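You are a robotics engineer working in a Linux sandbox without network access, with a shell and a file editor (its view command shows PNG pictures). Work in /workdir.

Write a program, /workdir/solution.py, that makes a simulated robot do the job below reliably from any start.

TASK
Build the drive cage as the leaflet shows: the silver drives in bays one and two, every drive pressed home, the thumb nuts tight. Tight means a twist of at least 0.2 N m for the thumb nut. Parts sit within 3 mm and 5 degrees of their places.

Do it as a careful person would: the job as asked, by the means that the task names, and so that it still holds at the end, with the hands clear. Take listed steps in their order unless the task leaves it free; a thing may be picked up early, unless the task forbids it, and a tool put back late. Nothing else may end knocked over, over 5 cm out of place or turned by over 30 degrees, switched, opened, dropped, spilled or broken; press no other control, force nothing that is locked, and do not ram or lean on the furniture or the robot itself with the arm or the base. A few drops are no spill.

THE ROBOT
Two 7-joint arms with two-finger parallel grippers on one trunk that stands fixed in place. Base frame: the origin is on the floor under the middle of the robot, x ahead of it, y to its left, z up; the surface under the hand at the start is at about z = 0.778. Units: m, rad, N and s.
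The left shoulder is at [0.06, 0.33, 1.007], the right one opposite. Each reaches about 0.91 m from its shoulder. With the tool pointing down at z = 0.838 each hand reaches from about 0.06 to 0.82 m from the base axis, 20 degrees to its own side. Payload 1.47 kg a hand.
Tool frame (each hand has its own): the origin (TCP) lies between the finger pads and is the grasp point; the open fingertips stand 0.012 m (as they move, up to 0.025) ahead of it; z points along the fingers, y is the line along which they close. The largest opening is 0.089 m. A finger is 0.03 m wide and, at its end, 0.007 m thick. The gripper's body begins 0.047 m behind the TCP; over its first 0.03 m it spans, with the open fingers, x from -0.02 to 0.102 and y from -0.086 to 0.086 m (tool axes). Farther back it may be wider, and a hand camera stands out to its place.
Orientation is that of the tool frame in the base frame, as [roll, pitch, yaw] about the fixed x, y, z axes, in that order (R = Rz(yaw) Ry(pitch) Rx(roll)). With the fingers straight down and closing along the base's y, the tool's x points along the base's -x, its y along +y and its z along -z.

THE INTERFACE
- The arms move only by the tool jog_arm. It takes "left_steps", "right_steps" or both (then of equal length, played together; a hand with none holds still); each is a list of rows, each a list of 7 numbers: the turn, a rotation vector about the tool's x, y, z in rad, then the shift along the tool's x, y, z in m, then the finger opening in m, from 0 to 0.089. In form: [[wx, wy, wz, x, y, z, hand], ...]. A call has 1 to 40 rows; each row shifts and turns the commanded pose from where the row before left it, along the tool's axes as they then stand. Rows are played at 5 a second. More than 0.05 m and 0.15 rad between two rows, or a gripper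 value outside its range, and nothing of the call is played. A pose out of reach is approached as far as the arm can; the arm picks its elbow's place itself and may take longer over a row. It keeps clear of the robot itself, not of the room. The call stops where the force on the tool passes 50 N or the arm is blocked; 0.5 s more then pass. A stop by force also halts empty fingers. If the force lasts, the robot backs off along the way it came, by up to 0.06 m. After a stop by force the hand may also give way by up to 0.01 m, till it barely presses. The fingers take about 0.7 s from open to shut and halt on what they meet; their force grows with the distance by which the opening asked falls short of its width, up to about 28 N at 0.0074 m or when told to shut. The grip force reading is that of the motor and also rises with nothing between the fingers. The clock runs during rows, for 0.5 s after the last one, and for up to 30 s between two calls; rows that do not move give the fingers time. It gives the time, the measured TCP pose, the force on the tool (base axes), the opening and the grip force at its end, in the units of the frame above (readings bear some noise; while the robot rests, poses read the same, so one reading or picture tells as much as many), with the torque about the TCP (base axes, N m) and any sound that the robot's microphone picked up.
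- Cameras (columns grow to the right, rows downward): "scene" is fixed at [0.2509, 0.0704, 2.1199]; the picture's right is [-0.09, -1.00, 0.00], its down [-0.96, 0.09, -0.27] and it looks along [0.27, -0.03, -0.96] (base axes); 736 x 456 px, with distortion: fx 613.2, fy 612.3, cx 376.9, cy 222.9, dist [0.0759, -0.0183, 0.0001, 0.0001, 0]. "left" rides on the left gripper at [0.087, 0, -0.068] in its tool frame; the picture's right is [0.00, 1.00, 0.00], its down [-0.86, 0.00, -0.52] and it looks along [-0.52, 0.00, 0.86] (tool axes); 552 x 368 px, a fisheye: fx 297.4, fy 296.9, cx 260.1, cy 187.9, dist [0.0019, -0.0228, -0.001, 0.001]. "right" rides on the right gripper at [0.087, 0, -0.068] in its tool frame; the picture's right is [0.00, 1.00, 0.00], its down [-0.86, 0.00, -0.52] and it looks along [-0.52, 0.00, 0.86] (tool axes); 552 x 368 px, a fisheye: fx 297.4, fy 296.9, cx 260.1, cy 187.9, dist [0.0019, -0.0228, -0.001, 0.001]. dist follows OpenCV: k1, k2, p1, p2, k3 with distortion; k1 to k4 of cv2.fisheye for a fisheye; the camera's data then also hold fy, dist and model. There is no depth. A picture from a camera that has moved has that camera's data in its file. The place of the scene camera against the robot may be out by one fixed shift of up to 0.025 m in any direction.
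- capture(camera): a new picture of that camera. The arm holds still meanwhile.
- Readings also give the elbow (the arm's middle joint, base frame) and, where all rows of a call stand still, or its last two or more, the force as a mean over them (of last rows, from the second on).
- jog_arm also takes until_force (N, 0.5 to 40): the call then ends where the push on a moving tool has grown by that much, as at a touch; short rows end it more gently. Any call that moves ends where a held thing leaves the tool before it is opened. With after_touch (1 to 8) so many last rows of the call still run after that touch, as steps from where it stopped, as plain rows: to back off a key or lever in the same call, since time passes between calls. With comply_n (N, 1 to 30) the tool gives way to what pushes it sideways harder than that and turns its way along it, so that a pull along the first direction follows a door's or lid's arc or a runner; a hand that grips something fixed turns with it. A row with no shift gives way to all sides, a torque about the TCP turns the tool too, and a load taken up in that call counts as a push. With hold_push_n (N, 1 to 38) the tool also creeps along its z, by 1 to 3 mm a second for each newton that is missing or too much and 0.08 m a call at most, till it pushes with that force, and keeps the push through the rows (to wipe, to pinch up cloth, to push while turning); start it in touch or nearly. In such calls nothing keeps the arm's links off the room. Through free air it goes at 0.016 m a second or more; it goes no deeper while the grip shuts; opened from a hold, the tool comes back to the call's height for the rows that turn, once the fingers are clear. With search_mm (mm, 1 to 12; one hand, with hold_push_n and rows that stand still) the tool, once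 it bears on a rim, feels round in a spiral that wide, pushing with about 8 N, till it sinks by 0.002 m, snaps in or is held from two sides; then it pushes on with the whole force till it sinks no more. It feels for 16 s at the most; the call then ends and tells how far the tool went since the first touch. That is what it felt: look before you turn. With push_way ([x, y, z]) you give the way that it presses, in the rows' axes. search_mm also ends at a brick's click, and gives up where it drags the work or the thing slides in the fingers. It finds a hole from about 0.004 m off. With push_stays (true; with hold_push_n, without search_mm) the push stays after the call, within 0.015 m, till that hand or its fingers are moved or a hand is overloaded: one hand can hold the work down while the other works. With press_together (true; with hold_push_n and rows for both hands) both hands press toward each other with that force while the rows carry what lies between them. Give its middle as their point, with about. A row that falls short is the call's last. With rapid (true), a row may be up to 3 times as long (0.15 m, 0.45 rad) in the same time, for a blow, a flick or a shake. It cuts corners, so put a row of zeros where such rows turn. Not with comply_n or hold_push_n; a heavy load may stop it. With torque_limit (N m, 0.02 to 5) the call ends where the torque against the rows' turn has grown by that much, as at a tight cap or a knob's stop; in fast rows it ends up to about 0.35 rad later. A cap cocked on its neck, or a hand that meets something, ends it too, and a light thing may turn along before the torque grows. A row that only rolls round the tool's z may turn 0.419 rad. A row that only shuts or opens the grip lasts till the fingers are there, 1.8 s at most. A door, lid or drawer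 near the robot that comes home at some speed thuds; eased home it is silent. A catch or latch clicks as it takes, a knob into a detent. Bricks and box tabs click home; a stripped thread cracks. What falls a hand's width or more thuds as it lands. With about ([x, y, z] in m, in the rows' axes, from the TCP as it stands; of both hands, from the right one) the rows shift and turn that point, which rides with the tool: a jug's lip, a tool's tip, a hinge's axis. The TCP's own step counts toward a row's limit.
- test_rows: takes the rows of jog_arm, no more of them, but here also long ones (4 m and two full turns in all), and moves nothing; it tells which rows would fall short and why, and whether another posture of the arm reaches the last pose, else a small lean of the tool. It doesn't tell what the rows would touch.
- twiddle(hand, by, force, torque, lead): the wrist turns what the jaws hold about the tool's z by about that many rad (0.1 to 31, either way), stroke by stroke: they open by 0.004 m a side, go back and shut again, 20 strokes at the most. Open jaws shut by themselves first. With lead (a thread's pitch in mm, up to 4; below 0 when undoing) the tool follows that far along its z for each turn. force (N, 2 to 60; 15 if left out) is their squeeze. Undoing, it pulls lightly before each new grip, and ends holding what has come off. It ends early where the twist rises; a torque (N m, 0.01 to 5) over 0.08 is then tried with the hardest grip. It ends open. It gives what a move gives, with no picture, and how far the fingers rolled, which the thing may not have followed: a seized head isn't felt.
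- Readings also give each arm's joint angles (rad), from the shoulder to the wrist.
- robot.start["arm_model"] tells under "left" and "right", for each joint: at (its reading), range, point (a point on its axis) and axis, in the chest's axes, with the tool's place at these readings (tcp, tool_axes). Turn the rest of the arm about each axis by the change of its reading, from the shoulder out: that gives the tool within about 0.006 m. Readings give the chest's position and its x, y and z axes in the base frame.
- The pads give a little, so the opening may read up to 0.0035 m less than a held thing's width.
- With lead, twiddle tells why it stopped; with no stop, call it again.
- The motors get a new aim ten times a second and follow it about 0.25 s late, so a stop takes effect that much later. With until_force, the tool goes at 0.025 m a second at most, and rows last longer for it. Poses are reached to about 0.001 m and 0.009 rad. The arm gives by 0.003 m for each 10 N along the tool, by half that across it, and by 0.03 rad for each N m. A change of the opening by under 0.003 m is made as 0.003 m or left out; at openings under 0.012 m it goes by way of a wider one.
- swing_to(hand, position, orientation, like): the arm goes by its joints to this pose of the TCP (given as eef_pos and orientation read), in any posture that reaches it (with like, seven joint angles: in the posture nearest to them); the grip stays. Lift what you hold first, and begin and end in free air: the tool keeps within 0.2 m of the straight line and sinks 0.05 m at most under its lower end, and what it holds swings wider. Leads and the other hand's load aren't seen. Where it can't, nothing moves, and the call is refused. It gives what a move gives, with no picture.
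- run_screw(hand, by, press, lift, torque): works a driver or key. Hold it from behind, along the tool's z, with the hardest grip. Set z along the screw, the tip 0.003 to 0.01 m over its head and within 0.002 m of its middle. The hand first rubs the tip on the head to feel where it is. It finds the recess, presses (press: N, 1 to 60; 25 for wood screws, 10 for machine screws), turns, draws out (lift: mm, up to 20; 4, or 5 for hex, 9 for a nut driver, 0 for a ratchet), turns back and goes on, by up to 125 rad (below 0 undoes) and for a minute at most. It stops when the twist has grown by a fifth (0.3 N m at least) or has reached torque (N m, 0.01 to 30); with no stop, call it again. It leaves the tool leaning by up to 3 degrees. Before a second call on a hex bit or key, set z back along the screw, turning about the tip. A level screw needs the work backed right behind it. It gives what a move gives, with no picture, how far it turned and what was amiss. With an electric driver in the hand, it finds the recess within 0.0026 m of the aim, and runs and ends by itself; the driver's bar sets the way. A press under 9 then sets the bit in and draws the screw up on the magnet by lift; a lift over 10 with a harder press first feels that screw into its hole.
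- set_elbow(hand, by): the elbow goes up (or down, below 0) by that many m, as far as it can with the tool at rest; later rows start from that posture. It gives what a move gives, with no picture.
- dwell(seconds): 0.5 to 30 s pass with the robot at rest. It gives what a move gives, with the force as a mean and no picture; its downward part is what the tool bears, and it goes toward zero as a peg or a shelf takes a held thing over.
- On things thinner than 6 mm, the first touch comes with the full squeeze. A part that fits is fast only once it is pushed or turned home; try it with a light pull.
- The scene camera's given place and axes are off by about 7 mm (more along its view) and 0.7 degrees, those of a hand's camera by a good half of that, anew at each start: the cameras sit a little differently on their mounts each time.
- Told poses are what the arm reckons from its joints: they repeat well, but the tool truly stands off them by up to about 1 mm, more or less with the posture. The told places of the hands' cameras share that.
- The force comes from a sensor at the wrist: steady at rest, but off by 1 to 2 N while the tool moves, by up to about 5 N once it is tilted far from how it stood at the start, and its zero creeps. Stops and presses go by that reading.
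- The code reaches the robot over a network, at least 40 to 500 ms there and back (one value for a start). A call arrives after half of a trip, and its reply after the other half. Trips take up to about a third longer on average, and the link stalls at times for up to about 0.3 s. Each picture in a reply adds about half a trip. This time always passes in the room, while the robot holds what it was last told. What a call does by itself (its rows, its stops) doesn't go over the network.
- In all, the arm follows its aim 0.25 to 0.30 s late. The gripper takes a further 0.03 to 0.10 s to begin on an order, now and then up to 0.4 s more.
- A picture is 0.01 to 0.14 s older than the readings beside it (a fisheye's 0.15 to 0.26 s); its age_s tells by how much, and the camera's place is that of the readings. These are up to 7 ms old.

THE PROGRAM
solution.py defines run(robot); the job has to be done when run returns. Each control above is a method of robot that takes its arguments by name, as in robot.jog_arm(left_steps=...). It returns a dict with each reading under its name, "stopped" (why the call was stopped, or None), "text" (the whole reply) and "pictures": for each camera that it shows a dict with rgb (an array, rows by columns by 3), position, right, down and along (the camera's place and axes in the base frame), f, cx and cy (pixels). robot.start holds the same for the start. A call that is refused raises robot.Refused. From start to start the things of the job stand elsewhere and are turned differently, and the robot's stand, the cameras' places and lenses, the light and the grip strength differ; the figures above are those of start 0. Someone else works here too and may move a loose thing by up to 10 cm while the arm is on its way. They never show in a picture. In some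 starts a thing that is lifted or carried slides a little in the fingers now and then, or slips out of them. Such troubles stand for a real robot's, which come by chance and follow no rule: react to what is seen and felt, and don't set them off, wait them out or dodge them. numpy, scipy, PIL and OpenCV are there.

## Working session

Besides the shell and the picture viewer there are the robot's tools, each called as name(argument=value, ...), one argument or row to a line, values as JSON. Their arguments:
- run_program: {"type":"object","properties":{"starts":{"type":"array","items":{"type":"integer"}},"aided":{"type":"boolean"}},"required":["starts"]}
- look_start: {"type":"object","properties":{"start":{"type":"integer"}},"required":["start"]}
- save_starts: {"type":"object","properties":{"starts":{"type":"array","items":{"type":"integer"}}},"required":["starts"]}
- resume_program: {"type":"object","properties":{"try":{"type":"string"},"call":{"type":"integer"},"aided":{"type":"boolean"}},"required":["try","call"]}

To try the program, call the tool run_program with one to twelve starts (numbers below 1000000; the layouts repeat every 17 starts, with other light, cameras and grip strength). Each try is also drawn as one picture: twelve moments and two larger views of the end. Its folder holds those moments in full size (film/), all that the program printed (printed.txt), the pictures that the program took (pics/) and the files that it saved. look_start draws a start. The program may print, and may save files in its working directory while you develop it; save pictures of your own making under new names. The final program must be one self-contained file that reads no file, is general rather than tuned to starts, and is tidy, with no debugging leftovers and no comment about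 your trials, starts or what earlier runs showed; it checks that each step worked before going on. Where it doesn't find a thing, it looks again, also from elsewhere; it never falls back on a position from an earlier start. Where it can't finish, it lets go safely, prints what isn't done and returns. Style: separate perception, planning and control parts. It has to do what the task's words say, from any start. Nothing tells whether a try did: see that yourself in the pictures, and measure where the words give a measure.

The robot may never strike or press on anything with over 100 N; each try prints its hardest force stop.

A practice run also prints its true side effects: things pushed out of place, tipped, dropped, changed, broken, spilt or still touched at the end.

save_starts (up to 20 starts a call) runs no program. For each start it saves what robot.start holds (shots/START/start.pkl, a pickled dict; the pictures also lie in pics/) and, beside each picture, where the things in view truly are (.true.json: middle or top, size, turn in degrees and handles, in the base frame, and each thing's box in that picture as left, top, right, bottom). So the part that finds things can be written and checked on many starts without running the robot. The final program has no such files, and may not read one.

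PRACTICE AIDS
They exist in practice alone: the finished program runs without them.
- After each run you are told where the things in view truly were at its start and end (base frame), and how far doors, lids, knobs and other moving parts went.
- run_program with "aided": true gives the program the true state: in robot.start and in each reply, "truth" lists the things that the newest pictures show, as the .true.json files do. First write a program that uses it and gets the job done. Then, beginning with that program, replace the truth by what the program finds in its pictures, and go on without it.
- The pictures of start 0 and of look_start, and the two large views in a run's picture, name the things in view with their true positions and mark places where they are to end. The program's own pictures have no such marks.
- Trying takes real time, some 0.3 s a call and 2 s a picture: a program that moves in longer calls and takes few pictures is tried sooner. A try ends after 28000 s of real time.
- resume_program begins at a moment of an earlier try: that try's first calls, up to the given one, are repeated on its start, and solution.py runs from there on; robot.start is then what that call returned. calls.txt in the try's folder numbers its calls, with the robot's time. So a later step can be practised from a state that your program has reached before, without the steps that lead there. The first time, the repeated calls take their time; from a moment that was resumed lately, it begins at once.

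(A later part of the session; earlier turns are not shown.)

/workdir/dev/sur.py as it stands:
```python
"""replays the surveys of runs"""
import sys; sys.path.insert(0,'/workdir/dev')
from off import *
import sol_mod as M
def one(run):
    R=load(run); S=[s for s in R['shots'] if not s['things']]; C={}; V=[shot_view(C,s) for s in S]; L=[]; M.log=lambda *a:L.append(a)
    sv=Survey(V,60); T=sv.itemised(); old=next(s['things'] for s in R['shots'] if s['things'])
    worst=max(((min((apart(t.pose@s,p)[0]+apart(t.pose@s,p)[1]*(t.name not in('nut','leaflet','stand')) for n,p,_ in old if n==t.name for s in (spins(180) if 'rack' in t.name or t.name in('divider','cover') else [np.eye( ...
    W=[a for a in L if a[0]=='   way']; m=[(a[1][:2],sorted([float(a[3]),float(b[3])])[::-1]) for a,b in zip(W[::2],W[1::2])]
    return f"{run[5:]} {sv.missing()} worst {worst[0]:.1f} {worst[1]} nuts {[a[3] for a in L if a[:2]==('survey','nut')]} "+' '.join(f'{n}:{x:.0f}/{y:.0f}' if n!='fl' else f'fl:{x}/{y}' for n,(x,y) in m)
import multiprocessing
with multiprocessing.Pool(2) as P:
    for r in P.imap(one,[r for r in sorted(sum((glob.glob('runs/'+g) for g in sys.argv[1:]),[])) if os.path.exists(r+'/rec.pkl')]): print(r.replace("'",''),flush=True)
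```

```bash
cd /workdir; cat src/40_planning.py src/60_control.py
```

```text
# ----------------------------------------------------------------------------
# Planning: reach, clearance and routes
# ----------------------------------------------------------------------------

class Kinematics:
    """An arm's joints, from the model that the robot gives, solved with the elbow upright."""

    MOVING = [0, 1, 3, 4, 5, 6]
    LEAN = 45

    def __init__(self, start, side):
        model = start["arm_model"][side]
        chest = np.array(start["chest position"]) * 1000 - TABLE_HEIGHT * Z
        self.zero, self.limits = np.array(model["at"]), np.array(model["range"])
        self.points, self.axes = np.array(model["point"]) * 1000 + chest, unit(np.array(model["axis"]))
        rotation = Rotation.from_matrix(np.array(model["tool_axes"]).T).as_matrix()
        self.tool = make_pose(rotation, np.array(model["tcp"]) * 1000 + chest)

    def forward(self, joints):
        """The tool's pose, and a point and the direction of each joint's axis."""
        rotation, offset, points, axes = np.eye(3), np.zeros(3), [], []
        for point, axis, angle in zip(self.points, self.axes, joints - self.zero):
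            points.append(rotation @ point + offset)
            axes.append(rotation @ axis)
            rotation = rotation @ rotation_of(axis * angle)
            offset = points[-1] - rotation @ point
        return make_pose(rotation, offset) @ self.tool, np.array(points), np.array(axes)

    def guess(self, pose):
        wrist = pose[:3, 3] - 247 * pose[:3, 2] - self.points[0]
        bend = np.interp(np.linalg.norm(wrist), (300, 550, 720), (2.7, 1.9, 0.8))
        lean = 1.6 - np.arcsin(unit(wrist)[2]) - 0.54 * bend
        joints = np.array([np.arctan2(wrist[1], wrist[0]) * np.sign(self.axes[0, 2]), lean, 0, bend, 0, 1.2, 0])
        for index, goal, moved in ((4, -pose[:3, 2], lambda tool: -tool[:3, 2]),
                                   (5, -pose[:3, 2], lambda tool: -tool[:3, 2]),
                                   (6, pose[:3, 0], lambda tool: tool[:3, 0])):
            tool, _, axes = self.forward(joints)
            now, wanted = np.cross(axes[index], moved(tool)), np.cross(axes[index], goal)
            joints[index] += np.arctan2(np.cross(now, wanted) @ axes[index], now @ wanted)
        return joints

    def slopes(self, joints, pose):
        """How the tool moves with each joint, and how far it has to go to a pose."""
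        tool, points, axes = self.forward(joints)
        error = np.r_[pose[:3, 3] - tool[:3, 3], 300 * cv2.Rodrigues(pose[:3, :3] @ tool[:3, :3].T)[0][:, 0]]
        return np.c_[np.cross(axes, tool[:3, 3] - points), 300 * axes], error

    def solve(self, pose, near=None):
        """The joints for a pose, or None where it lies out of easy reach."""
        joints = self.guess(pose) if near is None else near * [1, 1, 0, 1, 1, 1, 1]
        for _ in range(30):
            slopes, error = self.slopes(joints, pose)
            if np.linalg.norm(error) < 0.5:
                if near is None:
                    joints[[4, 6]] = (joints[[4, 6]] + np.pi) % (2 * np.pi) - np.pi
                return joints if self.ease(joints) > 0 else None
            slopes = slopes[self.MOVING]
            step = np.linalg.solve(slopes @ slopes.T + 30 * np.eye(6), slopes @ error)
            joints[self.MOVING] += step * min(1, 0.5 / np.abs(step).max())
        return None

    def ease(self, joints):
        """How far the joints are from their limits and from a cramped or stretched posture, in rad."""
        return min((joints - self.limits[:, 0]).min() - 0.1, (self.limits[:, 1] - joints).min() - 0.1,
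                   1.9 - abs(joints[0]), joints[1] + 1.1, joints[3] - 0.65, 2.95 - joints[3],
                   joints[5] - 0.2, 2.6 - joints[5])

    def strain(self, *postures):
        """How awkward it is to go through these joint angles."""
        turning = np.abs(np.diff([joints[6] for joints in postures])).sum()
        return (4 * max(0.5 - min(map(self.ease, postures)), 0) + 0.15 * turning
                + sum(0.1 * abs(joints[6]) + 2 * max(joints[0], 0) for joints in postures))

    def stray(self, joints):
        """How far the elbow leans aside or the shoulder is twisted, as a share of what routes allow for."""
        points = self.forward(joints)[1]
        lean = (points[3] - points[1]) @ unit(np.cross(Z, points[5] - points[1]))
        return max(abs(lean) / self.LEAN, abs(joints[2]))

    def upright_stretch(self, joints, route):
        """The first part of a route, till the elbow strays as the arm turns each joint as little as it can."""
        for count, pose in enumerate(route):
            for _ in range(2):
                slopes, error = self.slopes(joints, pose)
                joints = joints + np.linalg.lstsq(slopes.T, error, rcond=1e-4)[0]
            if count > 1 and self.stray(joints) > 1:
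                return route[:count]
        return route

    def links(self, joints):
        """Boxes round the upper arm, the forearm and the wrist."""
        points = self.forward(joints)[1]
        poses, halves = [], []
        for start, end, radius in ((points[1], points[3], 60), (points[3], points[5], 50), (points[5], points[6], 42)):
            along = unit(end - start)
            across = unit(np.cross(along, Z + 1e-3 * X))
            poses.append(make_pose(np.c_[along, across, np.cross(along, across)], (start + end) / 2))
            halves.append((np.linalg.norm(end - start) / 2 + 0.8 * radius, radius, radius))
        return Boxes(poses, halves)


def eased(count):
    """Fractions of a way that is begun and ended slowly."""
    steps = np.arange(1, count + 1) / count
    return steps * steps * (3 - 2 * steps)


def glide(start, end, stride=30.0):
    """Poses along the straight way from one pose to another, the first left out."""
    change, (length, angle) = difference(start, end), apart(start, end)
    return [start @ nudge(change * part) for part in eased(int(1.5 * max(length / stride, angle / 7)) + 1)]


def creep(start, end, stride, degrees=3.0):
    """The same way in even steps."""
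    change, (length, angle) = difference(start, end), apart(start, end)
    count = int(max(length / stride, angle / degrees)) + 1
    return [start @ nudge(change * step / count) for step in range(1, count + 1)]


class Space:
    """The room that one arm has, with a body on its wrist, between the obstacles."""

    def __init__(self, kinematics, body, obstacles, margin=8.0):
        self.kinematics, self.body, self.obstacles, self.margin = kinematics, body, obstacles, margin

    def gap(self, poses):
        return self.body.moved(poses).gap(self.obstacles, self.margin + 1)

    def joints(self, pose, near=None):
        """The joints for a pose, or None if the arm does not reach it or has no room there."""
        joints = self.kinematics.solve(pose, near)
        if joints is None or self.kinematics.links(joints).gap(self.obstacles, 11) < 10:
            return None
        return joints

    def admits(self, *poses):
        """The joints at the first of some neighbouring poses, if the arm and body have room at all of them."""
        joints = self.joints(poses[0]) if self.gap(poses) >= self.margin else None
        if joints is None or any(self.joints(pose, joints) is None for pose in poses[1:]):
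            return None
        return joints


class Router:
    """Finds a way between two poses: out from the first, across at some height, and in to the second.

    A load is kept low and away from other things, so that little comes of it if it falls.
    """

    SIDESTEPS = [shift()] + [shift(*spin[:3, 0] * length) for spin in spins(45) for length in (100, 170)]

    def __init__(self, space, load=None, things=None):
        self.space, self.load, self.things = space, load, things
        self.solved, self.checked = {}, {}

    def joints(self, pose):
        if pose.tobytes() not in self.solved:
            self.solved[pose.tobytes()] = self.space.kinematics.solve(pose)
        return self.solved[pose.tobytes()]

    def between(self, start, end, fractions):
        """Poses on the straight line, turning the way that the joints can."""
        first, change = self.joints(start), self.joints(end) - self.joints(start)
        if apart(start, end)[1] < 30 and np.abs(change).max() < 2:
            return [start @ nudge(difference(start, end) * part) for part in fractions]
        ends = [self.space.kinematics.forward(first + change * part)[0] for part in (0, 1)]
        errors = [difference(tool, pose) * [0, 0, 0, 1, 1, 1] for tool, pose in zip(ends, (start, end))]
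        return [make_pose(self.space.kinematics.forward(first + change * part)[0][:3, :3],
                          start[:3, 3] + (end - start)[:3, 3] * part)
                @ nudge(errors[0] + (errors[1] - errors[0]) * part) for part in fractions]

    def steps(self, start, end, stride):
        turned = np.abs(self.joints(end) - self.joints(start))
        angle = max(np.radians(apart(start, end)[1]), turned.max(), turned[[0, 4, 6]].sum())
        return max(apart(start, end)[0] / stride, angle / 0.135)

    def is_free(self, start, end):
        key = start.tobytes() + end.tobytes()
        if key not in self.checked:
            reached = self.joints(start) is not None and self.joints(end) is not None
            self.checked[key] = reached and self.has_room(start, end)
        return self.checked[key]

    def has_room(self, start, end):
        poses = self.between(start, end, np.linspace(0, 1, int(self.steps(start, end, 14)) + 2))
        needed = min([self.space.margin] + [gap - 0.5 for pose, gap in self.ends if pose is start or pose is end])
        if self.space.gap(poses) < needed:
            return False
        joints = self.joints(start)
        for pose in poses[3::3] + poses[-1:]:
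            joints = self.space.joints(pose, joints)
            if joints is None:
                return False
        return np.abs(joints - self.joints(end)).max() < 0.5

    def cost(self, way):
        if self.load is None:
            return np.linalg.norm(np.diff([pose[:3, 3] for pose in way], axis=0), axis=1).sum() + 15 * len(way)
        points = np.array([apply(pose, self.load) for pose in way])
        lengths = np.linalg.norm(np.diff(points, axis=0), axis=1)
        along = points[:-1, None] + np.diff(points, axis=0)[:, None] * (np.arange(8)[:, None] + 0.5) / 8
        nearest = self.things.distances(along * [1, 1, 0] + 5 * Z).min(0).reshape(-1, 8)
        risks = 1 + along[..., 2] / 60 + 5 * np.clip(1 - nearest / 80, 0, 1)
        return lengths @ risks.mean(1) + 40 * len(way)

    def ways(self, start, goal):
        highs = max(start[2, 3], goal[2, 3]) + np.array([0, 50, 90, 130, 180])
        yield [start, goal]
        for low, high in [*zip(highs, highs), *itertools.product([start[2, 3]], highs)]:
            first, last = at_height(start, low), at_height(goal, high)
            for out, back in itertools.product(self.SIDESTEPS, repeat=2):
                way = [start, first, out @ first, back @ at_height(goal, low), back @ last, last, goal]
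                kept = [pose for before, pose in zip(way, way[1:-1])
                        if np.abs(pose - before).max() > 1e-6 and np.abs(pose - goal).max() > 1e-6]
                yield [start, *kept, goal]

    def plain_way(self, start, goal):
        if self.load is None and self.is_free(start, goal):
            return [start, goal]
        for way in sorted(self.ways(start, goal), key=self.cost):
            legs = list(zip(way, way[1:]))
            if all(self.is_free(*leg) for leg in [legs[0], *legs[::-1]]):
                return way
        return None

    def branch(self, tree, toward, length):
        """Adds to a tree of ways a free leg toward a pose, no longer than so many steps. Gives the new way, if any."""
        way = min(tree, key=lambda way: self.steps(way[-1], toward, 14))
        share = length / max(self.steps(way[-1], toward, 14), length)
        pose = toward if share == 1 else self.between(way[-1], toward, [share])[0]
        if not self.is_free(way[-1], pose) or self.space.gap(pose) < self.space.margin:
            return None
        tree.append(way + [pose])
        return tree[-1]

    def winding_way(self, start, goal):
        """Grows trees of free legs from both ends, toward poses drawn by lot, till they meet."""
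        lots, trees = np.random.default_rng(0), [[[start]], [[goal]]]
        for _ in range(1500):
            trees.reverse()
            near = trees[0][lots.integers(len(trees[0]))][-1]
            toward = shift(*lots.normal((-30, 0, 50), 90)) @ near @ nudge(lots.normal(0, (0, 0, 0, 0.3, 0.3, 0.8)))
            out = self.joints(toward) is not None and self.branch(trees[0], toward, 8)
            back = out and self.branch(trees[1], out[-1], 8)
            while back and back[-1] is not out[-1]:
                back = self.branch(trees[1], out[-1], 8)
            if back:
                way = out + back[-2::-1]
                return self.shortened(way if way[0] is start else way[::-1])
        return None

    def shortened(self, way):
        if len(way) < 3:
            return way
        last = next((index for index in range(len(way) - 1, 1, -1) if self.is_free(way[0], way[index])), 1)
        return way[:1] + self.shortened(way[last:])

    def route(self, start, joints, goal, stride):
        """The poses to play, or None if no way is free."""
        self.solved[start.tobytes()] = joints
        self.ends = [(pose, self.space.gap(pose)) for pose in (start, goal)]
        if self.joints(goal) is None or self.space.joints(goal) is None or self.ends[1][1] < 0:
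            return None
        way = self.plain_way(start, goal) or self.winding_way(start, goal)
        if way is None:
            return None
        poses = [start]
        for first, last in zip(way, way[1:]):
            for pose in self.between(first, last, eased(int(1.5 * self.steps(first, last, stride)) + 2)):
                poses += creep(poses[-1], pose, 43, 7.8)
        return poses[1:]


# ----------------------------------------------------------------------------
# Control: the robot's calls
# ----------------------------------------------------------------------------

class Arm:
    """One arm with its gripper and camera.

    target is the pose last commanded, pose the one measured, and slide how much lower a held part may hang.
    """

    SLIDE, LONG_SLIDE = 14, 45

    def __init__(self, rig, side):
        self.rig, self.side, self.held, self.camera = rig, side, None, None
        self.outward, self.slide = 1 if side == "left" else -1, self.SLIDE
        self.home = tool_pose((300, 40 + 420 * self.outward, 290))
        self.read(rig.robot.start)
        self.target, self.opening = self.pose, min(self.width, 89.0)
        self.kinematics = Kinematics(rig.robot.start, side)

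    @property
    def other(self):
        return self.rig.arms["right" if self.side == "left" else "left"]

    def read(self, reply):
        def value(name):
            return np.array(reply[f"{self.side}_{name}"], float)

        rotation = Rotation.from_euler("xyz", value("orientation")).as_matrix()
        self.pose = make_pose(rotation, value("eef_pos") * 1000 - TABLE_HEIGHT * Z)
        self.width, self.joints = float(value("width")) * 1000, value("joint angles")
        #D self.force = value("wrist_force")

    def body(self):
        """Boxes round the hand and what it holds, in the tool frame."""
        return hand_boxes(self.width) + self.load()

    def load(self):
        """Boxes round the held part, and round where it would be if it slid down in the fingers."""
        if self.held is None:
            return Boxes()
        return self.held.hull().moved([shift(), shift(*-self.slide * self.target[2, :3])])

    def hold(self, part, grip):
        self.held, self.slide = part, self.SLIDE
        part.holder, part.pose = self.side, inverse(grip.pose)

    def part_with(self):
        """Counts the held part as no longer in this hand."""
        part, self.held = self.held, None
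        part.holder, part.pose = None, self.pose @ part.pose
        return part

    def boxes(self):
        return self.body().moved(self.pose) + self.kinematics.links(self.joints)

    def play(self, poses, opening=None, rest=0, **options):
        """Leads the tool through the poses and then rests for some rows. Tells why it stopped, if it did."""
        if opening is not None:
            self.opening = float(np.clip(opening, 0, 89))
        poses = [self.target, *poses]
        poses += poses[-1:] * rest
        changes = [difference(a, b) for a, b in zip(poses, poses[1:])]
        rows = [[*change[3:].tolist(), *(change[:3] / 1000).tolist(), self.opening / 1000] for change in changes]
        stopped = None
        for first in range(0, len(rows), 40):
            stopped = self.rig.call("jog_arm", **{f"{self.side}_steps": rows[first:first + 40]}, **options)["stopped"]
            if stopped:
                break
        self.target = poses[-1]
        distance, angle = apart(self.target, self.pose)
        if stopped or distance > 6 or (rest > 1 and angle > 0.8):
            #D if not stopped and not options: log('  resync',self.side,'%.1f %.1f'%(distance,angle))
            self.target = self.pose
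        elif rest > 1 and distance > 1.5:
            #D if not options: log('  sync',self.side,'%.1f %.1f'%(distance,angle))
            self.target = make_pose(self.target[:3, :3], self.pose[:3, 3])
        if self.held is not None and (self.width < self.opening + 1 or "left the tool" in (stopped or "")):
            raise Lost(self.part_with(), f"slipped out of the {self.side} hand")
        return stopped

    def feel_in(self, reach):
        """Feels round with a part that bears on a rim, and lets it sink where it finds its way."""
        self.play([], rest=40, hold_push_n=6, search_mm=reach, push_way=(-self.pose[2, :3]).tolist())
        self.target = self.pose

    def swing(self, pose):
        """Goes by the joints to a pose, where the elbow ends upright."""
        self.rig.call("swing_to", hand=self.side, like=self.kinematics.solve(pose).tolist(),
                      position=((pose[:3, 3] + TABLE_HEIGHT * Z) / 1000).tolist(),
                      orientation=Rotation.from_matrix(pose[:3, :3]).as_euler("xyz").tolist())
        #D if apart(pose,self.pose)[0]>2: log('  swing err',self.side,apart(pose,self.pose))
        self.target = pose if apart(pose, self.pose)[0] < 6 else self.pose

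    def raise_elbow(self):
        self.rig.call("set_elbow", hand=self.side, by=0.15)
        self.target = self.pose

    def roll(self, end, opening, **options):
        """Turns the tool about its fingers' line, till the wrist stands so many rad clockwise from its middle."""
        tool, _, axes = self.kinematics.forward(self.joints)
        angle = end - self.joints[6] * np.sign(axes[6] @ tool[:3, 2])
        count = int(abs(angle) / 0.4) + 1
        return self.play([self.target @ turn(Z, np.degrees(angle) * step / count) for step in range(1, count + 1)],
                         opening, **options)

    def twiddle(self, **arguments):
        """Tells whether the twist rose to the torque asked for."""
        self.rig.call("twiddle", hand=self.side, **arguments)
        self.target, self.opening = self.pose, self.width
        return "rose to the torque" in self.rig.text

    def look(self):
        picture = self.rig.call("capture", camera=self.side)["pictures"][self.side]
        self.camera = self.camera or Camera(self.side, picture, self.pose)
        arms = self.rig.arms.values()
        hands = sum((hand_boxes(arm.width).moved(arm.pose) for arm in arms), Boxes())
        return View(self.camera, picture, {arm.side: arm.pose for arm in arms}, hands)


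class Rig:
    """The robot with both arms, which take their readings from every reply."""

    def __init__(self, robot):
        self.robot, self.text = robot, ""
        self.arms = {side: Arm(self, side) for side in ("left", "right")}

    def call(self, name, **arguments):
        try:
            reply = getattr(self.robot, name)(**arguments)
        except self.robot.Refused as refusal:
            raise Trouble(f"{name} was refused: {refusal}") from refusal
        for arm in self.arms.values():
            if f"{arm.side}_eef_pos" in reply:
                arm.read(reply)
        self.text = reply["text"]
        return reply


class Motion:
    """Moves the hands about the room."""

    def __init__(self, room):
        self.room = room

    def straighten(self, arm):
        """Brings an elbow that has strayed back upright, with the tool staying where it is."""
        if arm.kinematics.stray(arm.joints) > 0.6 and self.room.can_straighten(arm):
            #D log('  straighten',arm.side,arm.joints)
            with contextlib.suppress(Trouble):
                arm.swing(arm.target)
        if arm.kinematics.stray(arm.joints) > 1.3:
            #D log('  elbow',arm.side,'%.1f'%arm.kinematics.stray(arm.joints),arm.joints)
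            arm.raise_elbow()

    def follow(self, arm, route, opening):
        """Plays a route, and tells whether the arm kept to it."""
        while route:
            self.straighten(arm)
            if not is_near(arm.target, route[0], 49, 8.5):
                #D log('  off route',arm.side,apart(arm.target,route[0]),arm.joints)
                return False
            stretch = arm.kinematics.upright_stretch(arm.joints, route)
            route = route[len(stretch):]
            if arm.play(stretch, opening, rest=0 if route else 3):
                raise Trouble(f"the {arm.side} arm was stopped on its way")
        return True

    def go(self, arm, goal, opening):
        """Takes a free way to the goal, and tells whether there is one that the arm can keep to."""
        if is_near(arm.target, goal, 0.5, 0.3) and opening == arm.opening:
            return True
        for _ in range(3):
            #D t0=_time.time()
            route = self.room.route(arm, goal, opening)
            if route is None:
                #D log('  no way',arm.side,fmt(goal))
                break
            if self.follow(arm, route, opening):
                #D log('  move',arm.side,fmt(goal),len(route),'rows %.1fs'%(_time.time()-t0),'err %.1f'%apart(goal,arm.pose)[0],arm.joints)
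                return True
        return False

    def reach(self, arm, goal, opening):
        """The same, but if need be the fingers are set first and the other arm goes home."""
        if self.go(arm, goal, opening):
            return True
        self.go(arm, arm.target, opening)
        if arm.other.held is None:
            self.go(arm.other, arm.other.home, arm.other.opening)
        return self.go(arm, goal, opening)

    def move(self, arm, goal, opening=None):
        if not self.reach(arm, goal, arm.opening if opening is None else opening):
            raise Trouble(f"the {arm.side} hand finds no free way")

    def go_home(self, arm):
        self.move(arm, arm.home)

    def rise(self, arm):
        """Goes straight up till the hand and what it holds are clear. Tells why it stopped, if it did."""
        return arm.play(creep(arm.target, self.room.clear_above(arm), 5), until_force=20)

    def withdraw(self, arm):
        """Draws the empty fingers back along their length till they are clear."""
        arm.play(glide(arm.target, self.room.clear_behind(arm), 15), rest=3)
```

```bash
cd /workdir; cat src/50_choices.py
```

```text
class Room:
    """What the arms have to keep clear of. Until there is a scene they keep high over the table."""

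    TABLE = Boxes.spanning(((150, 1100), (-800, 900), (-50, 0)))
    UNSEEN = Boxes.spanning(((150, 1100), (-800, 900), (0, 140)), ((790, 1100), (-400, 400), (0, 270)))

    def __init__(self, arms):
        self.arms, self.scene, self.lost, self.unknown = arms, None, None, Boxes()
        self.at_home = {arm: (hand_boxes(89).moved(arm.home)
                              + arm.kinematics.links(arm.kinematics.solve(arm.home))).grown(25) for arm in arms}

    def obstacles(self, *left_out):
        """The table, the things on it, and the room's wall at its right end, with room for the elbow to lean."""
        edge = -520 if self.scene is None else self.scene.named("wall rack")[0].pose[1, 3] - 425
        wall = Boxes.spanning(((100, 1100), (edge - 100, edge), (0, 900)),
                              ((-500, 100), (edge - 100, edge + Kinematics.LEAN), (0, 900)))
        room = self.TABLE + self.unknown + wall
        return room + (self.UNSEEN if self.scene is None else hull_of(self.scene.others(self.lost, *left_out)))

    def beware_of(self, thing, height=0):
        """Keeps the hands above that height round where a lost thing was; with None, nothing is lost any more."""
        self.lost, self.unknown = thing, Boxes()
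        if thing is not None:
            x, y, _ = apply(thing.pose, thing.shape.middle())
            self.unknown = Boxes.spanning(((x - 110, x + 110), (y - 110, y + 110), (0, height)))

    def space_now(self, arm, opening):
        """The space of an arm with the other one where it is."""
        obstacles = self.obstacles() + arm.other.boxes().grown(0 if arm.other.held else 15)
        return Space(arm.kinematics, arm.body() + hand_boxes(opening), obstacles)

    def space_alone(self, arm, body, margin, *left_out):
        """The space of an arm with the other one at home."""
        return Space(arm.kinematics, body, self.obstacles(*left_out) + self.at_home[arm.other], margin)

    def can_straighten(self, arm):
        """Whether there is room to swing the joints to their upright posture for the present pose."""
        kinematics, space = arm.kinematics, self.space_now(arm, arm.opening)
        upright, here = kinematics.solve(arm.target), inverse(kinematics.forward(arm.joints)[0]) @ arm.target
        if upright is None:
            return False
        postures = np.linspace(arm.joints, upright, 12)
        gaps = [kinematics.links(joints).gap(space.obstacles, 5) for joints in postures]
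        poses = [kinematics.forward(joints)[0] @ here for joints in postures]
        return min(gaps) > gaps[0] - 5 and space.gap(poses) > 7

    def route(self, arm, goal, opening):
        space = self.space_now(arm, opening)
        if arm.held is None:
            return Router(space).route(arm.target, arm.joints, goal, 42)
        load = arm.held.hull().corners().mean((0, 1))
        return Router(space, load, hull_of(self.scene.things)).route(arm.target, arm.joints, goal, 30)

    def clear_above(self, arm):
        """The pose straight above at which the held part, or else the hand, is clear of everything."""
        body, obstacles = arm.load() if arm.held else arm.body(), self.obstacles()
        for height in range(0, 260, 4):
            pose = raised(arm.target, height)
            if body.moved(pose).gap(obstacles) > 10 or arm.kinematics.solve(raised(pose, 8), arm.joints) is None:
                break
        return pose

    def clear_behind(self, arm):
        """The pose back along the empty fingers at which they are clear of everything."""
        hand, obstacles = hand_boxes(arm.width), self.obstacles() + arm.other.boxes()
        poses = [drawn_back(arm.target, back) for back in range(30, 150, 10)]
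        return next((pose for pose in poses if hand.moved(pose).gap(obstacles) > 14), poses[-1])


# ----------------------------------------------------------------------------
# Planning: from where to look
# ----------------------------------------------------------------------------

SURVEY_OPENING = 60

# Where the left camera is aimed to survey the table (x, y, distance, azimuth, elevation); the right one mirrors it.
VANTAGES = [(400, 330, 340, 0, 71), (540, 400, 340, 30, 74), (680, 300, 340, 0, 84), (790, 100, 380, 0, 107),
            (640, 40, 340, 0, 84), (520, 0, 320, 70, 69), (380, 30, 340, 0, 74), (520, 120, 320, -70, 69)]


def aim(camera, target, distance, azimuth, elevation, spin=0.0):
    """The tool pose from which the camera has the target in the middle of its picture, turned by spin."""
    eye = shift(*target) @ turn(Z, azimuth - 90) @ turn(X, elevation + 90) @ turn(Z, spin)
    return drawn_back(eye, distance) @ inverse(camera.pose)


def table_viewpoints(room, arm, offset):
    """Poses from which a hand's camera sees its half of the table; the offset makes them differ from time to time."""
    space = Space(arm.kinematics, hand_boxes(SURVEY_OPENING), room.obstacles())
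    for x, y, distance, azimuth, elevation in VANTAGES:
        target = (x - offset, (y - offset) * arm.outward, 0)
        pose = aim(arm.camera, target, distance, (azimuth + offset / 2) * arm.outward, elevation)
        if space.admits(pose) is not None:
            yield pose


def close_viewpoints(room, arm, target, swing):
    """Poses from which a hand's camera sees the target from several sides, as near as there is room."""
    space = room.space_alone(arm, hand_boxes(89), 12)
    for azimuth, elevation in ((0, 50), (60, 45), (120, 45), (180, 55), (-60, 55), (-120, 55), (90, 80)):
        for distance in range(240, 460, 40):
            poses = [aim(arm.camera, target, distance, (azimuth + swing) * arm.outward, elevation, spin)
                     for spin in range(0, 360, 45)]
            options = [(arm.kinematics.strain(joints), pose) for pose in poses
                       if (joints := space.admits(pose)) is not None and arm.kinematics.ease(joints) > 0.25]
            if options:
                yield cheapest(options)
                break


def watching_viewpoints(room, arm, poses, target):
    """Poses from which the idle hand sees the target from the side, while the other works at these poses."""
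    worker, working = arm.other.kinematics, hand_boxes(30).moved(poses)
    for joints in map(worker.solve, poses):
        working += Boxes() if joints is None else worker.links(joints)
    space = Space(arm.kinematics, hand_boxes(89), room.obstacles() + working.grown(25), 12)
    closing = np.degrees(np.arctan2(*poses[0][1::-1, 1]))

    def cost(choice):
        distance, azimuth, elevation, spin = choice
        askew = abs((azimuth - closing + 90) % 180 - 90)
        return (abs(askew - 25) / 25 + (elevation - 30) / 15 + (distance - 250) / 50 + abs(spin) / 60
                + abs(azimuth - 70 * arm.outward) / 100)

    azimuths = np.arange(0, 181, 15) * arm.outward
    for choice in sorted(itertools.product((250, 285, 330), azimuths, (30, 42), (0, -45, 45, -90, 90)), key=cost):
        pose = aim(arm.camera, target, *choice)
        eye = apply(pose, arm.camera.pose[:3, 3])
        joints = None if hand_boxes(30).moved(poses[0]).hide(eye, target[None]).any() else space.admits(pose)
        if joints is not None and arm.kinematics.ease(joints) > 0.25:
            yield pose


# ----------------------------------------------------------------------------
# Planning: which hand, which grip, and where things are put
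# ----------------------------------------------------------------------------

ARRIVAL = 22
STEEPEST = 70
PAD = np.array(list(itertools.product((-12, -6, 0, 6, 12), [0], -np.arange(0.5, 30))))


def fitting_grips(kind):
    """The grips with which a part can be fitted: either way round, and leaning where that is allowed."""
    tips = shift(z=fingertip(kind.grip.width))
    for lean, spin in itertools.product(kind.leans, spins(180)):
        pose = kind.grip.pose @ spin @ tips @ turn(Y, lean) @ inverse(tips)
        yield Grip(raised(pose, 15 * abs(np.sin(np.radians(lean)))), kind.grip.width)


def pinch_places(size):
    """Where the fingertips may go on a face of that size: across a broad one, or about the edges of a narrow one."""
    if size > 8:
        return np.linspace(1 - size / 2, size / 2 - 1, 7)
    return [-size / 2 - 5, 0.8 - size / 2, size / 2 - 0.8, size / 2 + 5]


def pinches(shape, box, tips, width):
    """The grips, each with a cost, that have the fingertips at that pose on one box of a shape, if they hold it."""
    touching = PAD[box.distances(apply(tips, PAD))[0] == 0]
    if len(touching) < 5:
        return []
    pose = drawn_back(tips, fingertip(width))
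    lever = np.linalg.norm(apply(tips, touching.mean(0)) - shape.middle())
    for play in (12, 6, 3):
        if (hand_boxes(width + 1.5) + hand_boxes(min(width + play, 89))).moved(pose).gap(shape.hull, 1) > 0.3:
            cost = lever / 40 + 0.4 * np.sqrt(len(PAD) / len(touching)) + 3 / play
            return [(cost, Grip(pose @ spin, width, play, touching[:, 2].min() > -6)) for spin in spins(180)]
    return []


def loose_grips(part):
    """Pinches from above on any one solid box of a part, however it lies: the surest hold first."""
    symmetries, options = KINDS[part.name].symmetries, []
    solids = zip(part.shape.boxes.poses, part.shape.hull.halves)
    for (centre, half), axis, angle in itertools.product(solids, range(3), range(0, 360, 15)):
        frame = centre @ make_pose(np.roll(np.eye(3), axis - 1, axis=0))
        across, width, along = 2 * np.roll(half, 1 - axis)
        lean = min(lean_of(part.pose @ symmetry @ frame @ turn(Y, angle)) for symmetry in symmetries)
        if width > 82 or lean > STEEPEST:
            continue
        for x, z in itertools.product(pinch_places(across), pinch_places(along)):
            found = pinches(part.shape, Boxes([centre], [half]), frame @ shift(x, 0, z) @ turn(Y, angle), width)
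            options += [(cost + lean / 40, grip) for cost, grip in found]
    slants = NUT_SLANTS if part.name == "nut" and tilt_of(part.pose) > 60 else []
    return slants + by_cost(options)


def between_hands(taking, middle, outward):
    """In the giving hand's frame: a frame at a part's middle, with the two wrists above it to the left and right."""
    left = unit(taking[:3, 2] - Z) * outward
    up = unit(np.cross(np.cross(left, -taking[:3, 2] - Z + 1e-3 * X), left))
    return make_pose(np.c_[np.cross(left, up), left, up], middle)


class Pick:
    """A hand with a grip, and the tool's poses at the part and short of it."""

    def __init__(self, arm, grip, pose, hover, joints):
        self.arm, self.grip, self.pose, self.hover, self.joints = arm, grip, pose, hover, joints


class Planner:
    """Chooses how parts are taken, passed from hand to hand, put down and fitted.

    held is always a part's pose in the tool frame, and width the opening of the fingers on it.
    """

    def __init__(self, room):
        self.room, self.arms, self.scene = room, room.arms, room.scene

    def reach_for(self, arm, part, grip, pose):
        """A pick at that tool pose, if the open hand can get there along its fingers."""
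        hand = hand_boxes(grip.opening) + hand_boxes(grip.width)
        space = self.room.space_alone(arm, hand, 0.8, part)
        if space.gap(pose) < space.margin:
            return None
        everything = self.room.obstacles()
        for back in range(40, 130, 10):
            if hand.moved(drawn_back(pose, back)).gap(everything) > 10:
                way = [drawn_back(pose, back * share) for share in (0, 0.25, 0.5, 0.75, 1)]
                joints = space.admits(*way) if space.joints(raised(pose, 40)) is not None else None
                return None if joints is None else Pick(arm, grip, pose, way[-1], joints)
        return None

    def lowest_release(self, part, seated, width):
        """The lowest pose over the seated one at which the fingers have room to let go."""
        hand, obstacles = hand_boxes(width) + hand_boxes(width + 6), self.room.obstacles(part)
        for height in range(110):
            if hand.moved(raised(seated, height)).gap(obstacles, 3) > 1.2:
                return raised(seated, height)
        return raised(seated, 110)

    def placing(self, arm, part, seat, held, width):
        """The seat turned the easiest way for a part held so, with the joints there; None if it cannot go in."""
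        kind, options = KINDS[part.name], []
        space = self.room.space_alone(arm, hand_boxes(width), 1.0, part)
        for symmetry in kind.symmetries:
            seated = self.scene.cage.pose @ seat @ symmetry @ inverse(held)
            if lean_of(seated) > 50 or arm.kinematics.solve(seated) is None:
                continue
            release = self.lowest_release(part, seated, width)
            joints = space.admits(release, raised(seated, kind.entry + ARRIVAL - seat[2, 3]))
            if joints is not None and (release - seated)[2, 3] < min(kind.engaged - seat[2, 3], 45):
                options.append((arm.kinematics.strain(joints), (seat @ symmetry, joints)))
        return cheapest(options)

    def direct_pick(self, part, seat):
        """The easiest pick after which the same hand can fit the part, if there is one."""
        kind, options = KINDS[part.name], []
        for arm, grip in itertools.product(self.arms, fitting_grips(kind)):
            picks = [self.reach_for(arm, part, grip, part.pose @ symmetry @ grip.pose) for symmetry in kind.symmetries]
            placing = any(picks) and self.placing(arm, part, seat, inverse(grip.pose), grip.width)
            if placing:
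                options += [(arm.kinematics.strain(pick.joints, placing[1]) + lean_of(grip.pose) / 15, pick)
                            for pick in filter(None, picks)]
        return cheapest(options)

    def loose_picks(self, part):
        arms = sorted(self.arms, key=lambda arm: apart(arm.home, part.pose)[0])
        for grip, arm in itertools.product(loose_grips(part), arms):
            poses = [part.pose @ symmetry @ grip.pose for symmetry in KINDS[part.name].symmetries]
            picks = [self.reach_for(arm, part, grip, pose) for pose in poses if lean_of(pose) < STEEPEST]
            if any(picks):
                yield cheapest((arm.kinematics.strain(pick.joints) + lean_of(pick.pose) / 10, pick)
                               for pick in filter(None, picks))

    def loose_pick(self, part, seat):
        """A pick of any sort: for choice one after which the part can be fitted or passed to the other hand."""
        tried = []
        for pick in itertools.islice(self.loose_picks(part), 80):
            hold = pick.arm, part, seat, inverse(pick.grip.pose), pick.grip.width
            if self.placing(*hold) or self.meeting(*hold):
                return pick
            tried.append(pick)
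        if not tried:
            raise Lost(part, "seems to lie where neither hand can take it")
        return tried[0]

    def upright(self, point, opening, part):
        """The arm and the pose, fingers down, with which a point on the cage is reached most easily."""
        hand, obstacles, options = hand_boxes(opening), self.room.obstacles(part), []
        for arm, heading in itertools.product(self.arms, range(0, 360, 15)):
            pose = tool_pose(point, heading)
            joints = Space(arm.kinematics, hand, obstacles, 1.0).admits(pose, raised(pose, 40))
            if joints is not None:
                away = np.dot(apart(arm.target, pose), (0.005, 0.02))
                options.append((arm.kinematics.strain(joints) + away, (arm, pose)))
        if not options:
            raise Trouble(f"neither hand reaches the {part.name} in the cage")
        return cheapest(options)

    def resting_place(self, arm):
        """The tool's pose that leaves the held part on the bare table, face down, turned and with room all round."""
        part, things = arm.held, hull_of(self.scene.things)
        spots = np.array(list(itertools.product(range(300, 601, 20), range(-360, 401, 20), [5])))
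        detours = sum(np.linalg.norm(spots[:, :2] - place, axis=1) for place in (arm.pose[:2, 3], (450, 0)))
        crowding = np.maximum(140 - things.distances(spots).min(0), 0)
        spots = spots[np.argsort(detours + 10 * crowding)[:150]]
        space = self.room.space_alone(arm, arm.body(), 8)
        for tool in (arm.pose, tool_pose((0, 0, 0), yaw_of(arm.pose))):
            level = levelled(part.shape, tool @ part.pose)
            level = shift(*-apply(level, part.shape.middle())[:2]) @ level
            for spot, yaw in itertools.product(spots, (90, -90, 45, -45, 0)):
                pose = shift(*spot[:2]) @ turn(Z, yaw) @ level @ inverse(part.pose)
                if space.admits(raised(pose, arm.slide + 30)) is not None and space.joints(pose) is not None:
                    return pose
        raise Trouble(f"there is no room to put the {part.name} down")

    def meeting_places(self, part):
        """Frames in which the hands may meet: low, over the bare table and with the wrists up for choice."""
        spots = np.array(list(itertools.product(range(300, 601, 50), range(-200, 201, 50), (90, 140, 190))))
        nearest = hull_of(self.scene.others(part)).distances(spots * [1, 1, 0] + 5 * Z).min(0)
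        risks = spots[:, 2] / 60 + 5 * np.clip(1 - nearest / 120, 0, 1) + np.abs(spots[:, 1]) / 200
        turns = itertools.product((0, -30, 30), (0, -30, 30, -60, 60, -90, 90, -135, 135, 180), (0, -20, 20))
        places = by_cost((risk + np.abs(angles).sum() / 40, (spot, angles))
                         for angles in turns for spot, risk in zip(spots, risks))
        return [shift(*spot) @ turn(Z, yaw) @ turn(Y, pitch) @ turn(X, roll)
                for spot, (yaw, pitch, roll) in places[:3000]]

    def takings(self, taker, part, seat, held, giving_hand):
        """Grips for fitting a part that is in the other hand, each with its pose in that hand's frame."""
        kind, found = KINDS[part.name], []
        for short, grip in itertools.product((0, 2.5), fitting_grips(kind)):
            grip = Grip(drawn_back(grip.pose, short), grip.width)
            hand = (hand_boxes(grip.opening) + hand_boxes(grip.width)).moved([shift(z=-back) for back in (0, 25, 50)])
            poses = [held @ symmetry @ grip.pose for symmetry in kind.symmetries]
            poses = [pose for pose in poses if hand.moved(pose).gap(giving_hand) > 2.5]
            if poses and len(found) < 4 and self.placing(taker, part, seat, inverse(grip.pose), grip.width):
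                found += [(grip, pose) for pose in poses]
        return found

    def meeting(self, giver, part, seat, held, width):
        """The pose at which a hand can offer a part held so, and the other hand's pick there; None if there is none."""
        taker, obstacles, middle = giver.other, self.room.obstacles(part), apply(held, part.shape.middle())
        giving_hand = hand_boxes(width) + hand_boxes(min(width + 10, 89))
        giving = Space(giver.kinematics, giving_hand + part.shape.hull.moved(held), obstacles, 22)
        takings = [(grip, pose, inverse(between_hands(pose, middle, giver.outward)))
                   for grip, pose in self.takings(taker, part, seat, held, giving_hand)]
        for place, (grip, taking, frame) in itertools.product(self.meeting_places(part) if takings else (), takings):
            offer = place @ frame
            joints = giving.admits(offer, drawn_back(offer, 40))
            if joints is None or giver.kinematics.ease(joints) < 0.2:
                continue
            pose, hover = offer @ taking, drawn_back(offer @ taking, 50)
            giving_arm = giver.kinematics.links(joints).grown(10)
            joints = Space(taker.kinematics, hand_boxes(grip.opening), obstacles + giving_arm, 15).admits(pose, hover)
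            if joints is not None and taker.kinematics.ease(joints) > 0.2:
                return offer, Pick(taker, grip, pose, hover, joints)
        return None

    def better_sites(self):
        """Where the cage would be clearly better built than where its floor is, the best place first.

        A good site is level, before the robot, with the numbers toward it and with room all round.
        """
        floor, cage = self.scene.cage, Boxes.spanning(((-76, 76), (-58, 58), (0, ROD_TOP)))
        wishes = [(thing.hull(), 70 if thing.name in RACKS else 55) for thing in self.scene.others(floor)]
        middle = np.array([self.scene.named("divider rack")[0].pose[0, 3] / 2 + 170, 0])

        def cost(pose):
            crowding = sum((wish - cage.moved(pose).gap(hull, wish)) ** 2 for hull, wish in wishes)
            askew = 3 * abs(yaw_of(pose) + 90) + 200 * tilt_of(pose)
            return crowding / 4 + np.linalg.norm(pose[:2, 3] - middle) + askew

        sites = [shift(x, y) @ turn(Z, -90) for x in range(330, 531, 15) for y in range(-150, 181, 15)]
        limit = cost(floor.pose) - 70
        return by_cost(option for option in zip(map(cost, sites), sites) if option[0] < limit)

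    def floor_pick(self, site):
        """The easiest pick by a rod with which the floor can be set on the site, if there is one."""
        floor, options = self.scene.cage, []
        for arm, (x, y), spin in itertools.product(self.arms, RODS, spins(180)):
            grip = Grip(tool_pose((x, y, 107), np.degrees(np.arctan2(y, x)) + 90) @ spin, 4.3)
            pick = self.reach_for(arm, floor, grip, floor.pose @ grip.pose)
            placing = self.reach_for(arm, floor, grip, site @ grip.pose)
            if pick and placing:
                options.append((arm.kinematics.strain(pick.joints, placing.joints), pick))
        return cheapest(options)
```

```bash
sleep 150; cat /tmp/sur.txt | cut -c1-220; cd /workdir; cat dev/ev.sh; cat dev/build.py; cat dev/drop.py
```

```text
042_start200 [] worst 0.0 nut nuts [0.79, 0.76, 0.73, 0.71] wa:338/170 wa:312/94 bl:544/78 bl:260/135 bl:357/67 bl:323/52 bl:164/59 fl:3.5/1.1 ba:684/430
042_start201 [] worst 0.0 silver drive nuts [0.75, 0.74, 0.72, 0.69] wa:366/145 wa:432/125 bl:714/97 bl:268/71 bl:256/27 bl:354/30 bl:138/42 fl:7.2/1.1 ba:591/394
042_start202 [] worst 0.0 backplane nuts [0.76, 0.75, 0.74, 0.71] wa:418/164 wa:473/155 bl:756/108 bl:300/85 bl:428/51 bl:374/34 bl:166/48 fl:4.9/0.9 ba:626/414
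#!/bin/bash
# events of runs: dev/ev.sh 028 [starts]
p=$1; shift
for r in $( [ $# -gt 0 ] && for s in "$@"; do echo runs/${p}_start$s; done || ls -d runs/${p}_start*); do echo "== $r $(tail -1 $r/log.txt)"
grep -E "TEST DROP|TROUBLE|FOUND|HAND OVER|STOP|  search |  hint |True$|heard: [^s]" $r/log.txt | grep -v "enter .*True$" | sed -E 's/ yaw / y/g; s/ tilt / t/g; s/\.[0-9]\b//g; s/array//g; s/[ ]+/ /g; s/ [0-9]+s\]/]/; s/.(middle|truth).,//g' | uniq -f1 | cut -c1-170; done
import glob,sys,re
def source(debug=False):
    s=''.join(open(f).read() for f in sorted(glob.glob('/workdir/src/*.py')))
    return re.sub(r'(?m)^( *)#D (.*\n)', r'\1\2' if debug else '', s)
if __name__=='__main__':
    s=source(len(sys.argv)>1)
    for extra in sys.argv[1:]: s+='\n\n'+open(extra).read()
    open('/workdir/solution.py','w').write(s); compile(s,'solution.py','exec'); print(len(s.splitlines()),'lines')
# test of the recovery: lets parts fall on purpose somewhere on their carry
_rng=np.random.default_rng(int.from_bytes(_os.urandom(4),'little')); DROPPED=set()
CHANCE={'floor':0.3,'backplane':0.2,'wall':0.3,'divider':0.08,'silver drive':0.25,'black drive':0.25,'cover':0.3,'nut':0.5}
_play=Arm.play
def play(self,poses,opening=None,rest=0,**o):
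    poses=list(poses)
    if self.held is not None and len(poses)>12 and not o and id(self.held) not in DROPPED:
        DROPPED.add(id(self.held))
        if _rng.random()<CHANCE[self.held.name]:
            k=int(_rng.integers(1,len(poses)-2)); log('TEST DROP',self.held.name,k,len(poses),fmt(poses[k]@self.held.pose))
            if k>36: _play(self,poses[:k-30]); poses=poses[k-30:]; k=30
            ps=[self.target,*poses[:k+3]]; ch=[difference(a,b) for a,b in zip(ps,ps[1:])]
            rows=[[*c[3:].tolist(),*(c[:3]/1000).tolist(),0.0 if i<k else (self.width+7)/1000] for i,c in enumerate(ch)]
            self.rig.call('jog_arm',**{self.side+'_steps':rows}); self.target=self.pose; self.opening=min(self.width,89)
            raise Lost(self.part_with(),'was let fall as a test')
    return _play(self,poses,opening,rest,**o)
Arm.play=play
```

```bash
cd /workdir; pkill -f sur.py; cut -c1-200 /tmp/sur.txt | tail -5; python3 dev/build.py dev/rec.py
```

```text
042_start200 [] worst 0.0 nut nuts [0.79, 0.76, 0.73, 0.71] wa:338/170 wa:312/94 bl:544/78 bl:260/135 bl:357/67 bl:323/52 bl:164/59 fl:3.5/1.1 ba:684/430
042_start201 [] worst 0.0 silver drive nuts [0.75, 0.74, 0.72, 0.69] wa:366/145 wa:432/125 bl:714/97 bl:268/71 bl:256/27 bl:354/30 bl:138/42 fl:7.2/1.1 ba:591/394
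042_start202 [] worst 0.0 backplane nuts [0.76, 0.75, 0.74, 0.71] wa:418/164 wa:473/155 bl:756/108 bl:300/85 bl:428/51 bl:374/34 bl:166/48 fl:4.9/0.9 ba:626/414
2537 lines
```

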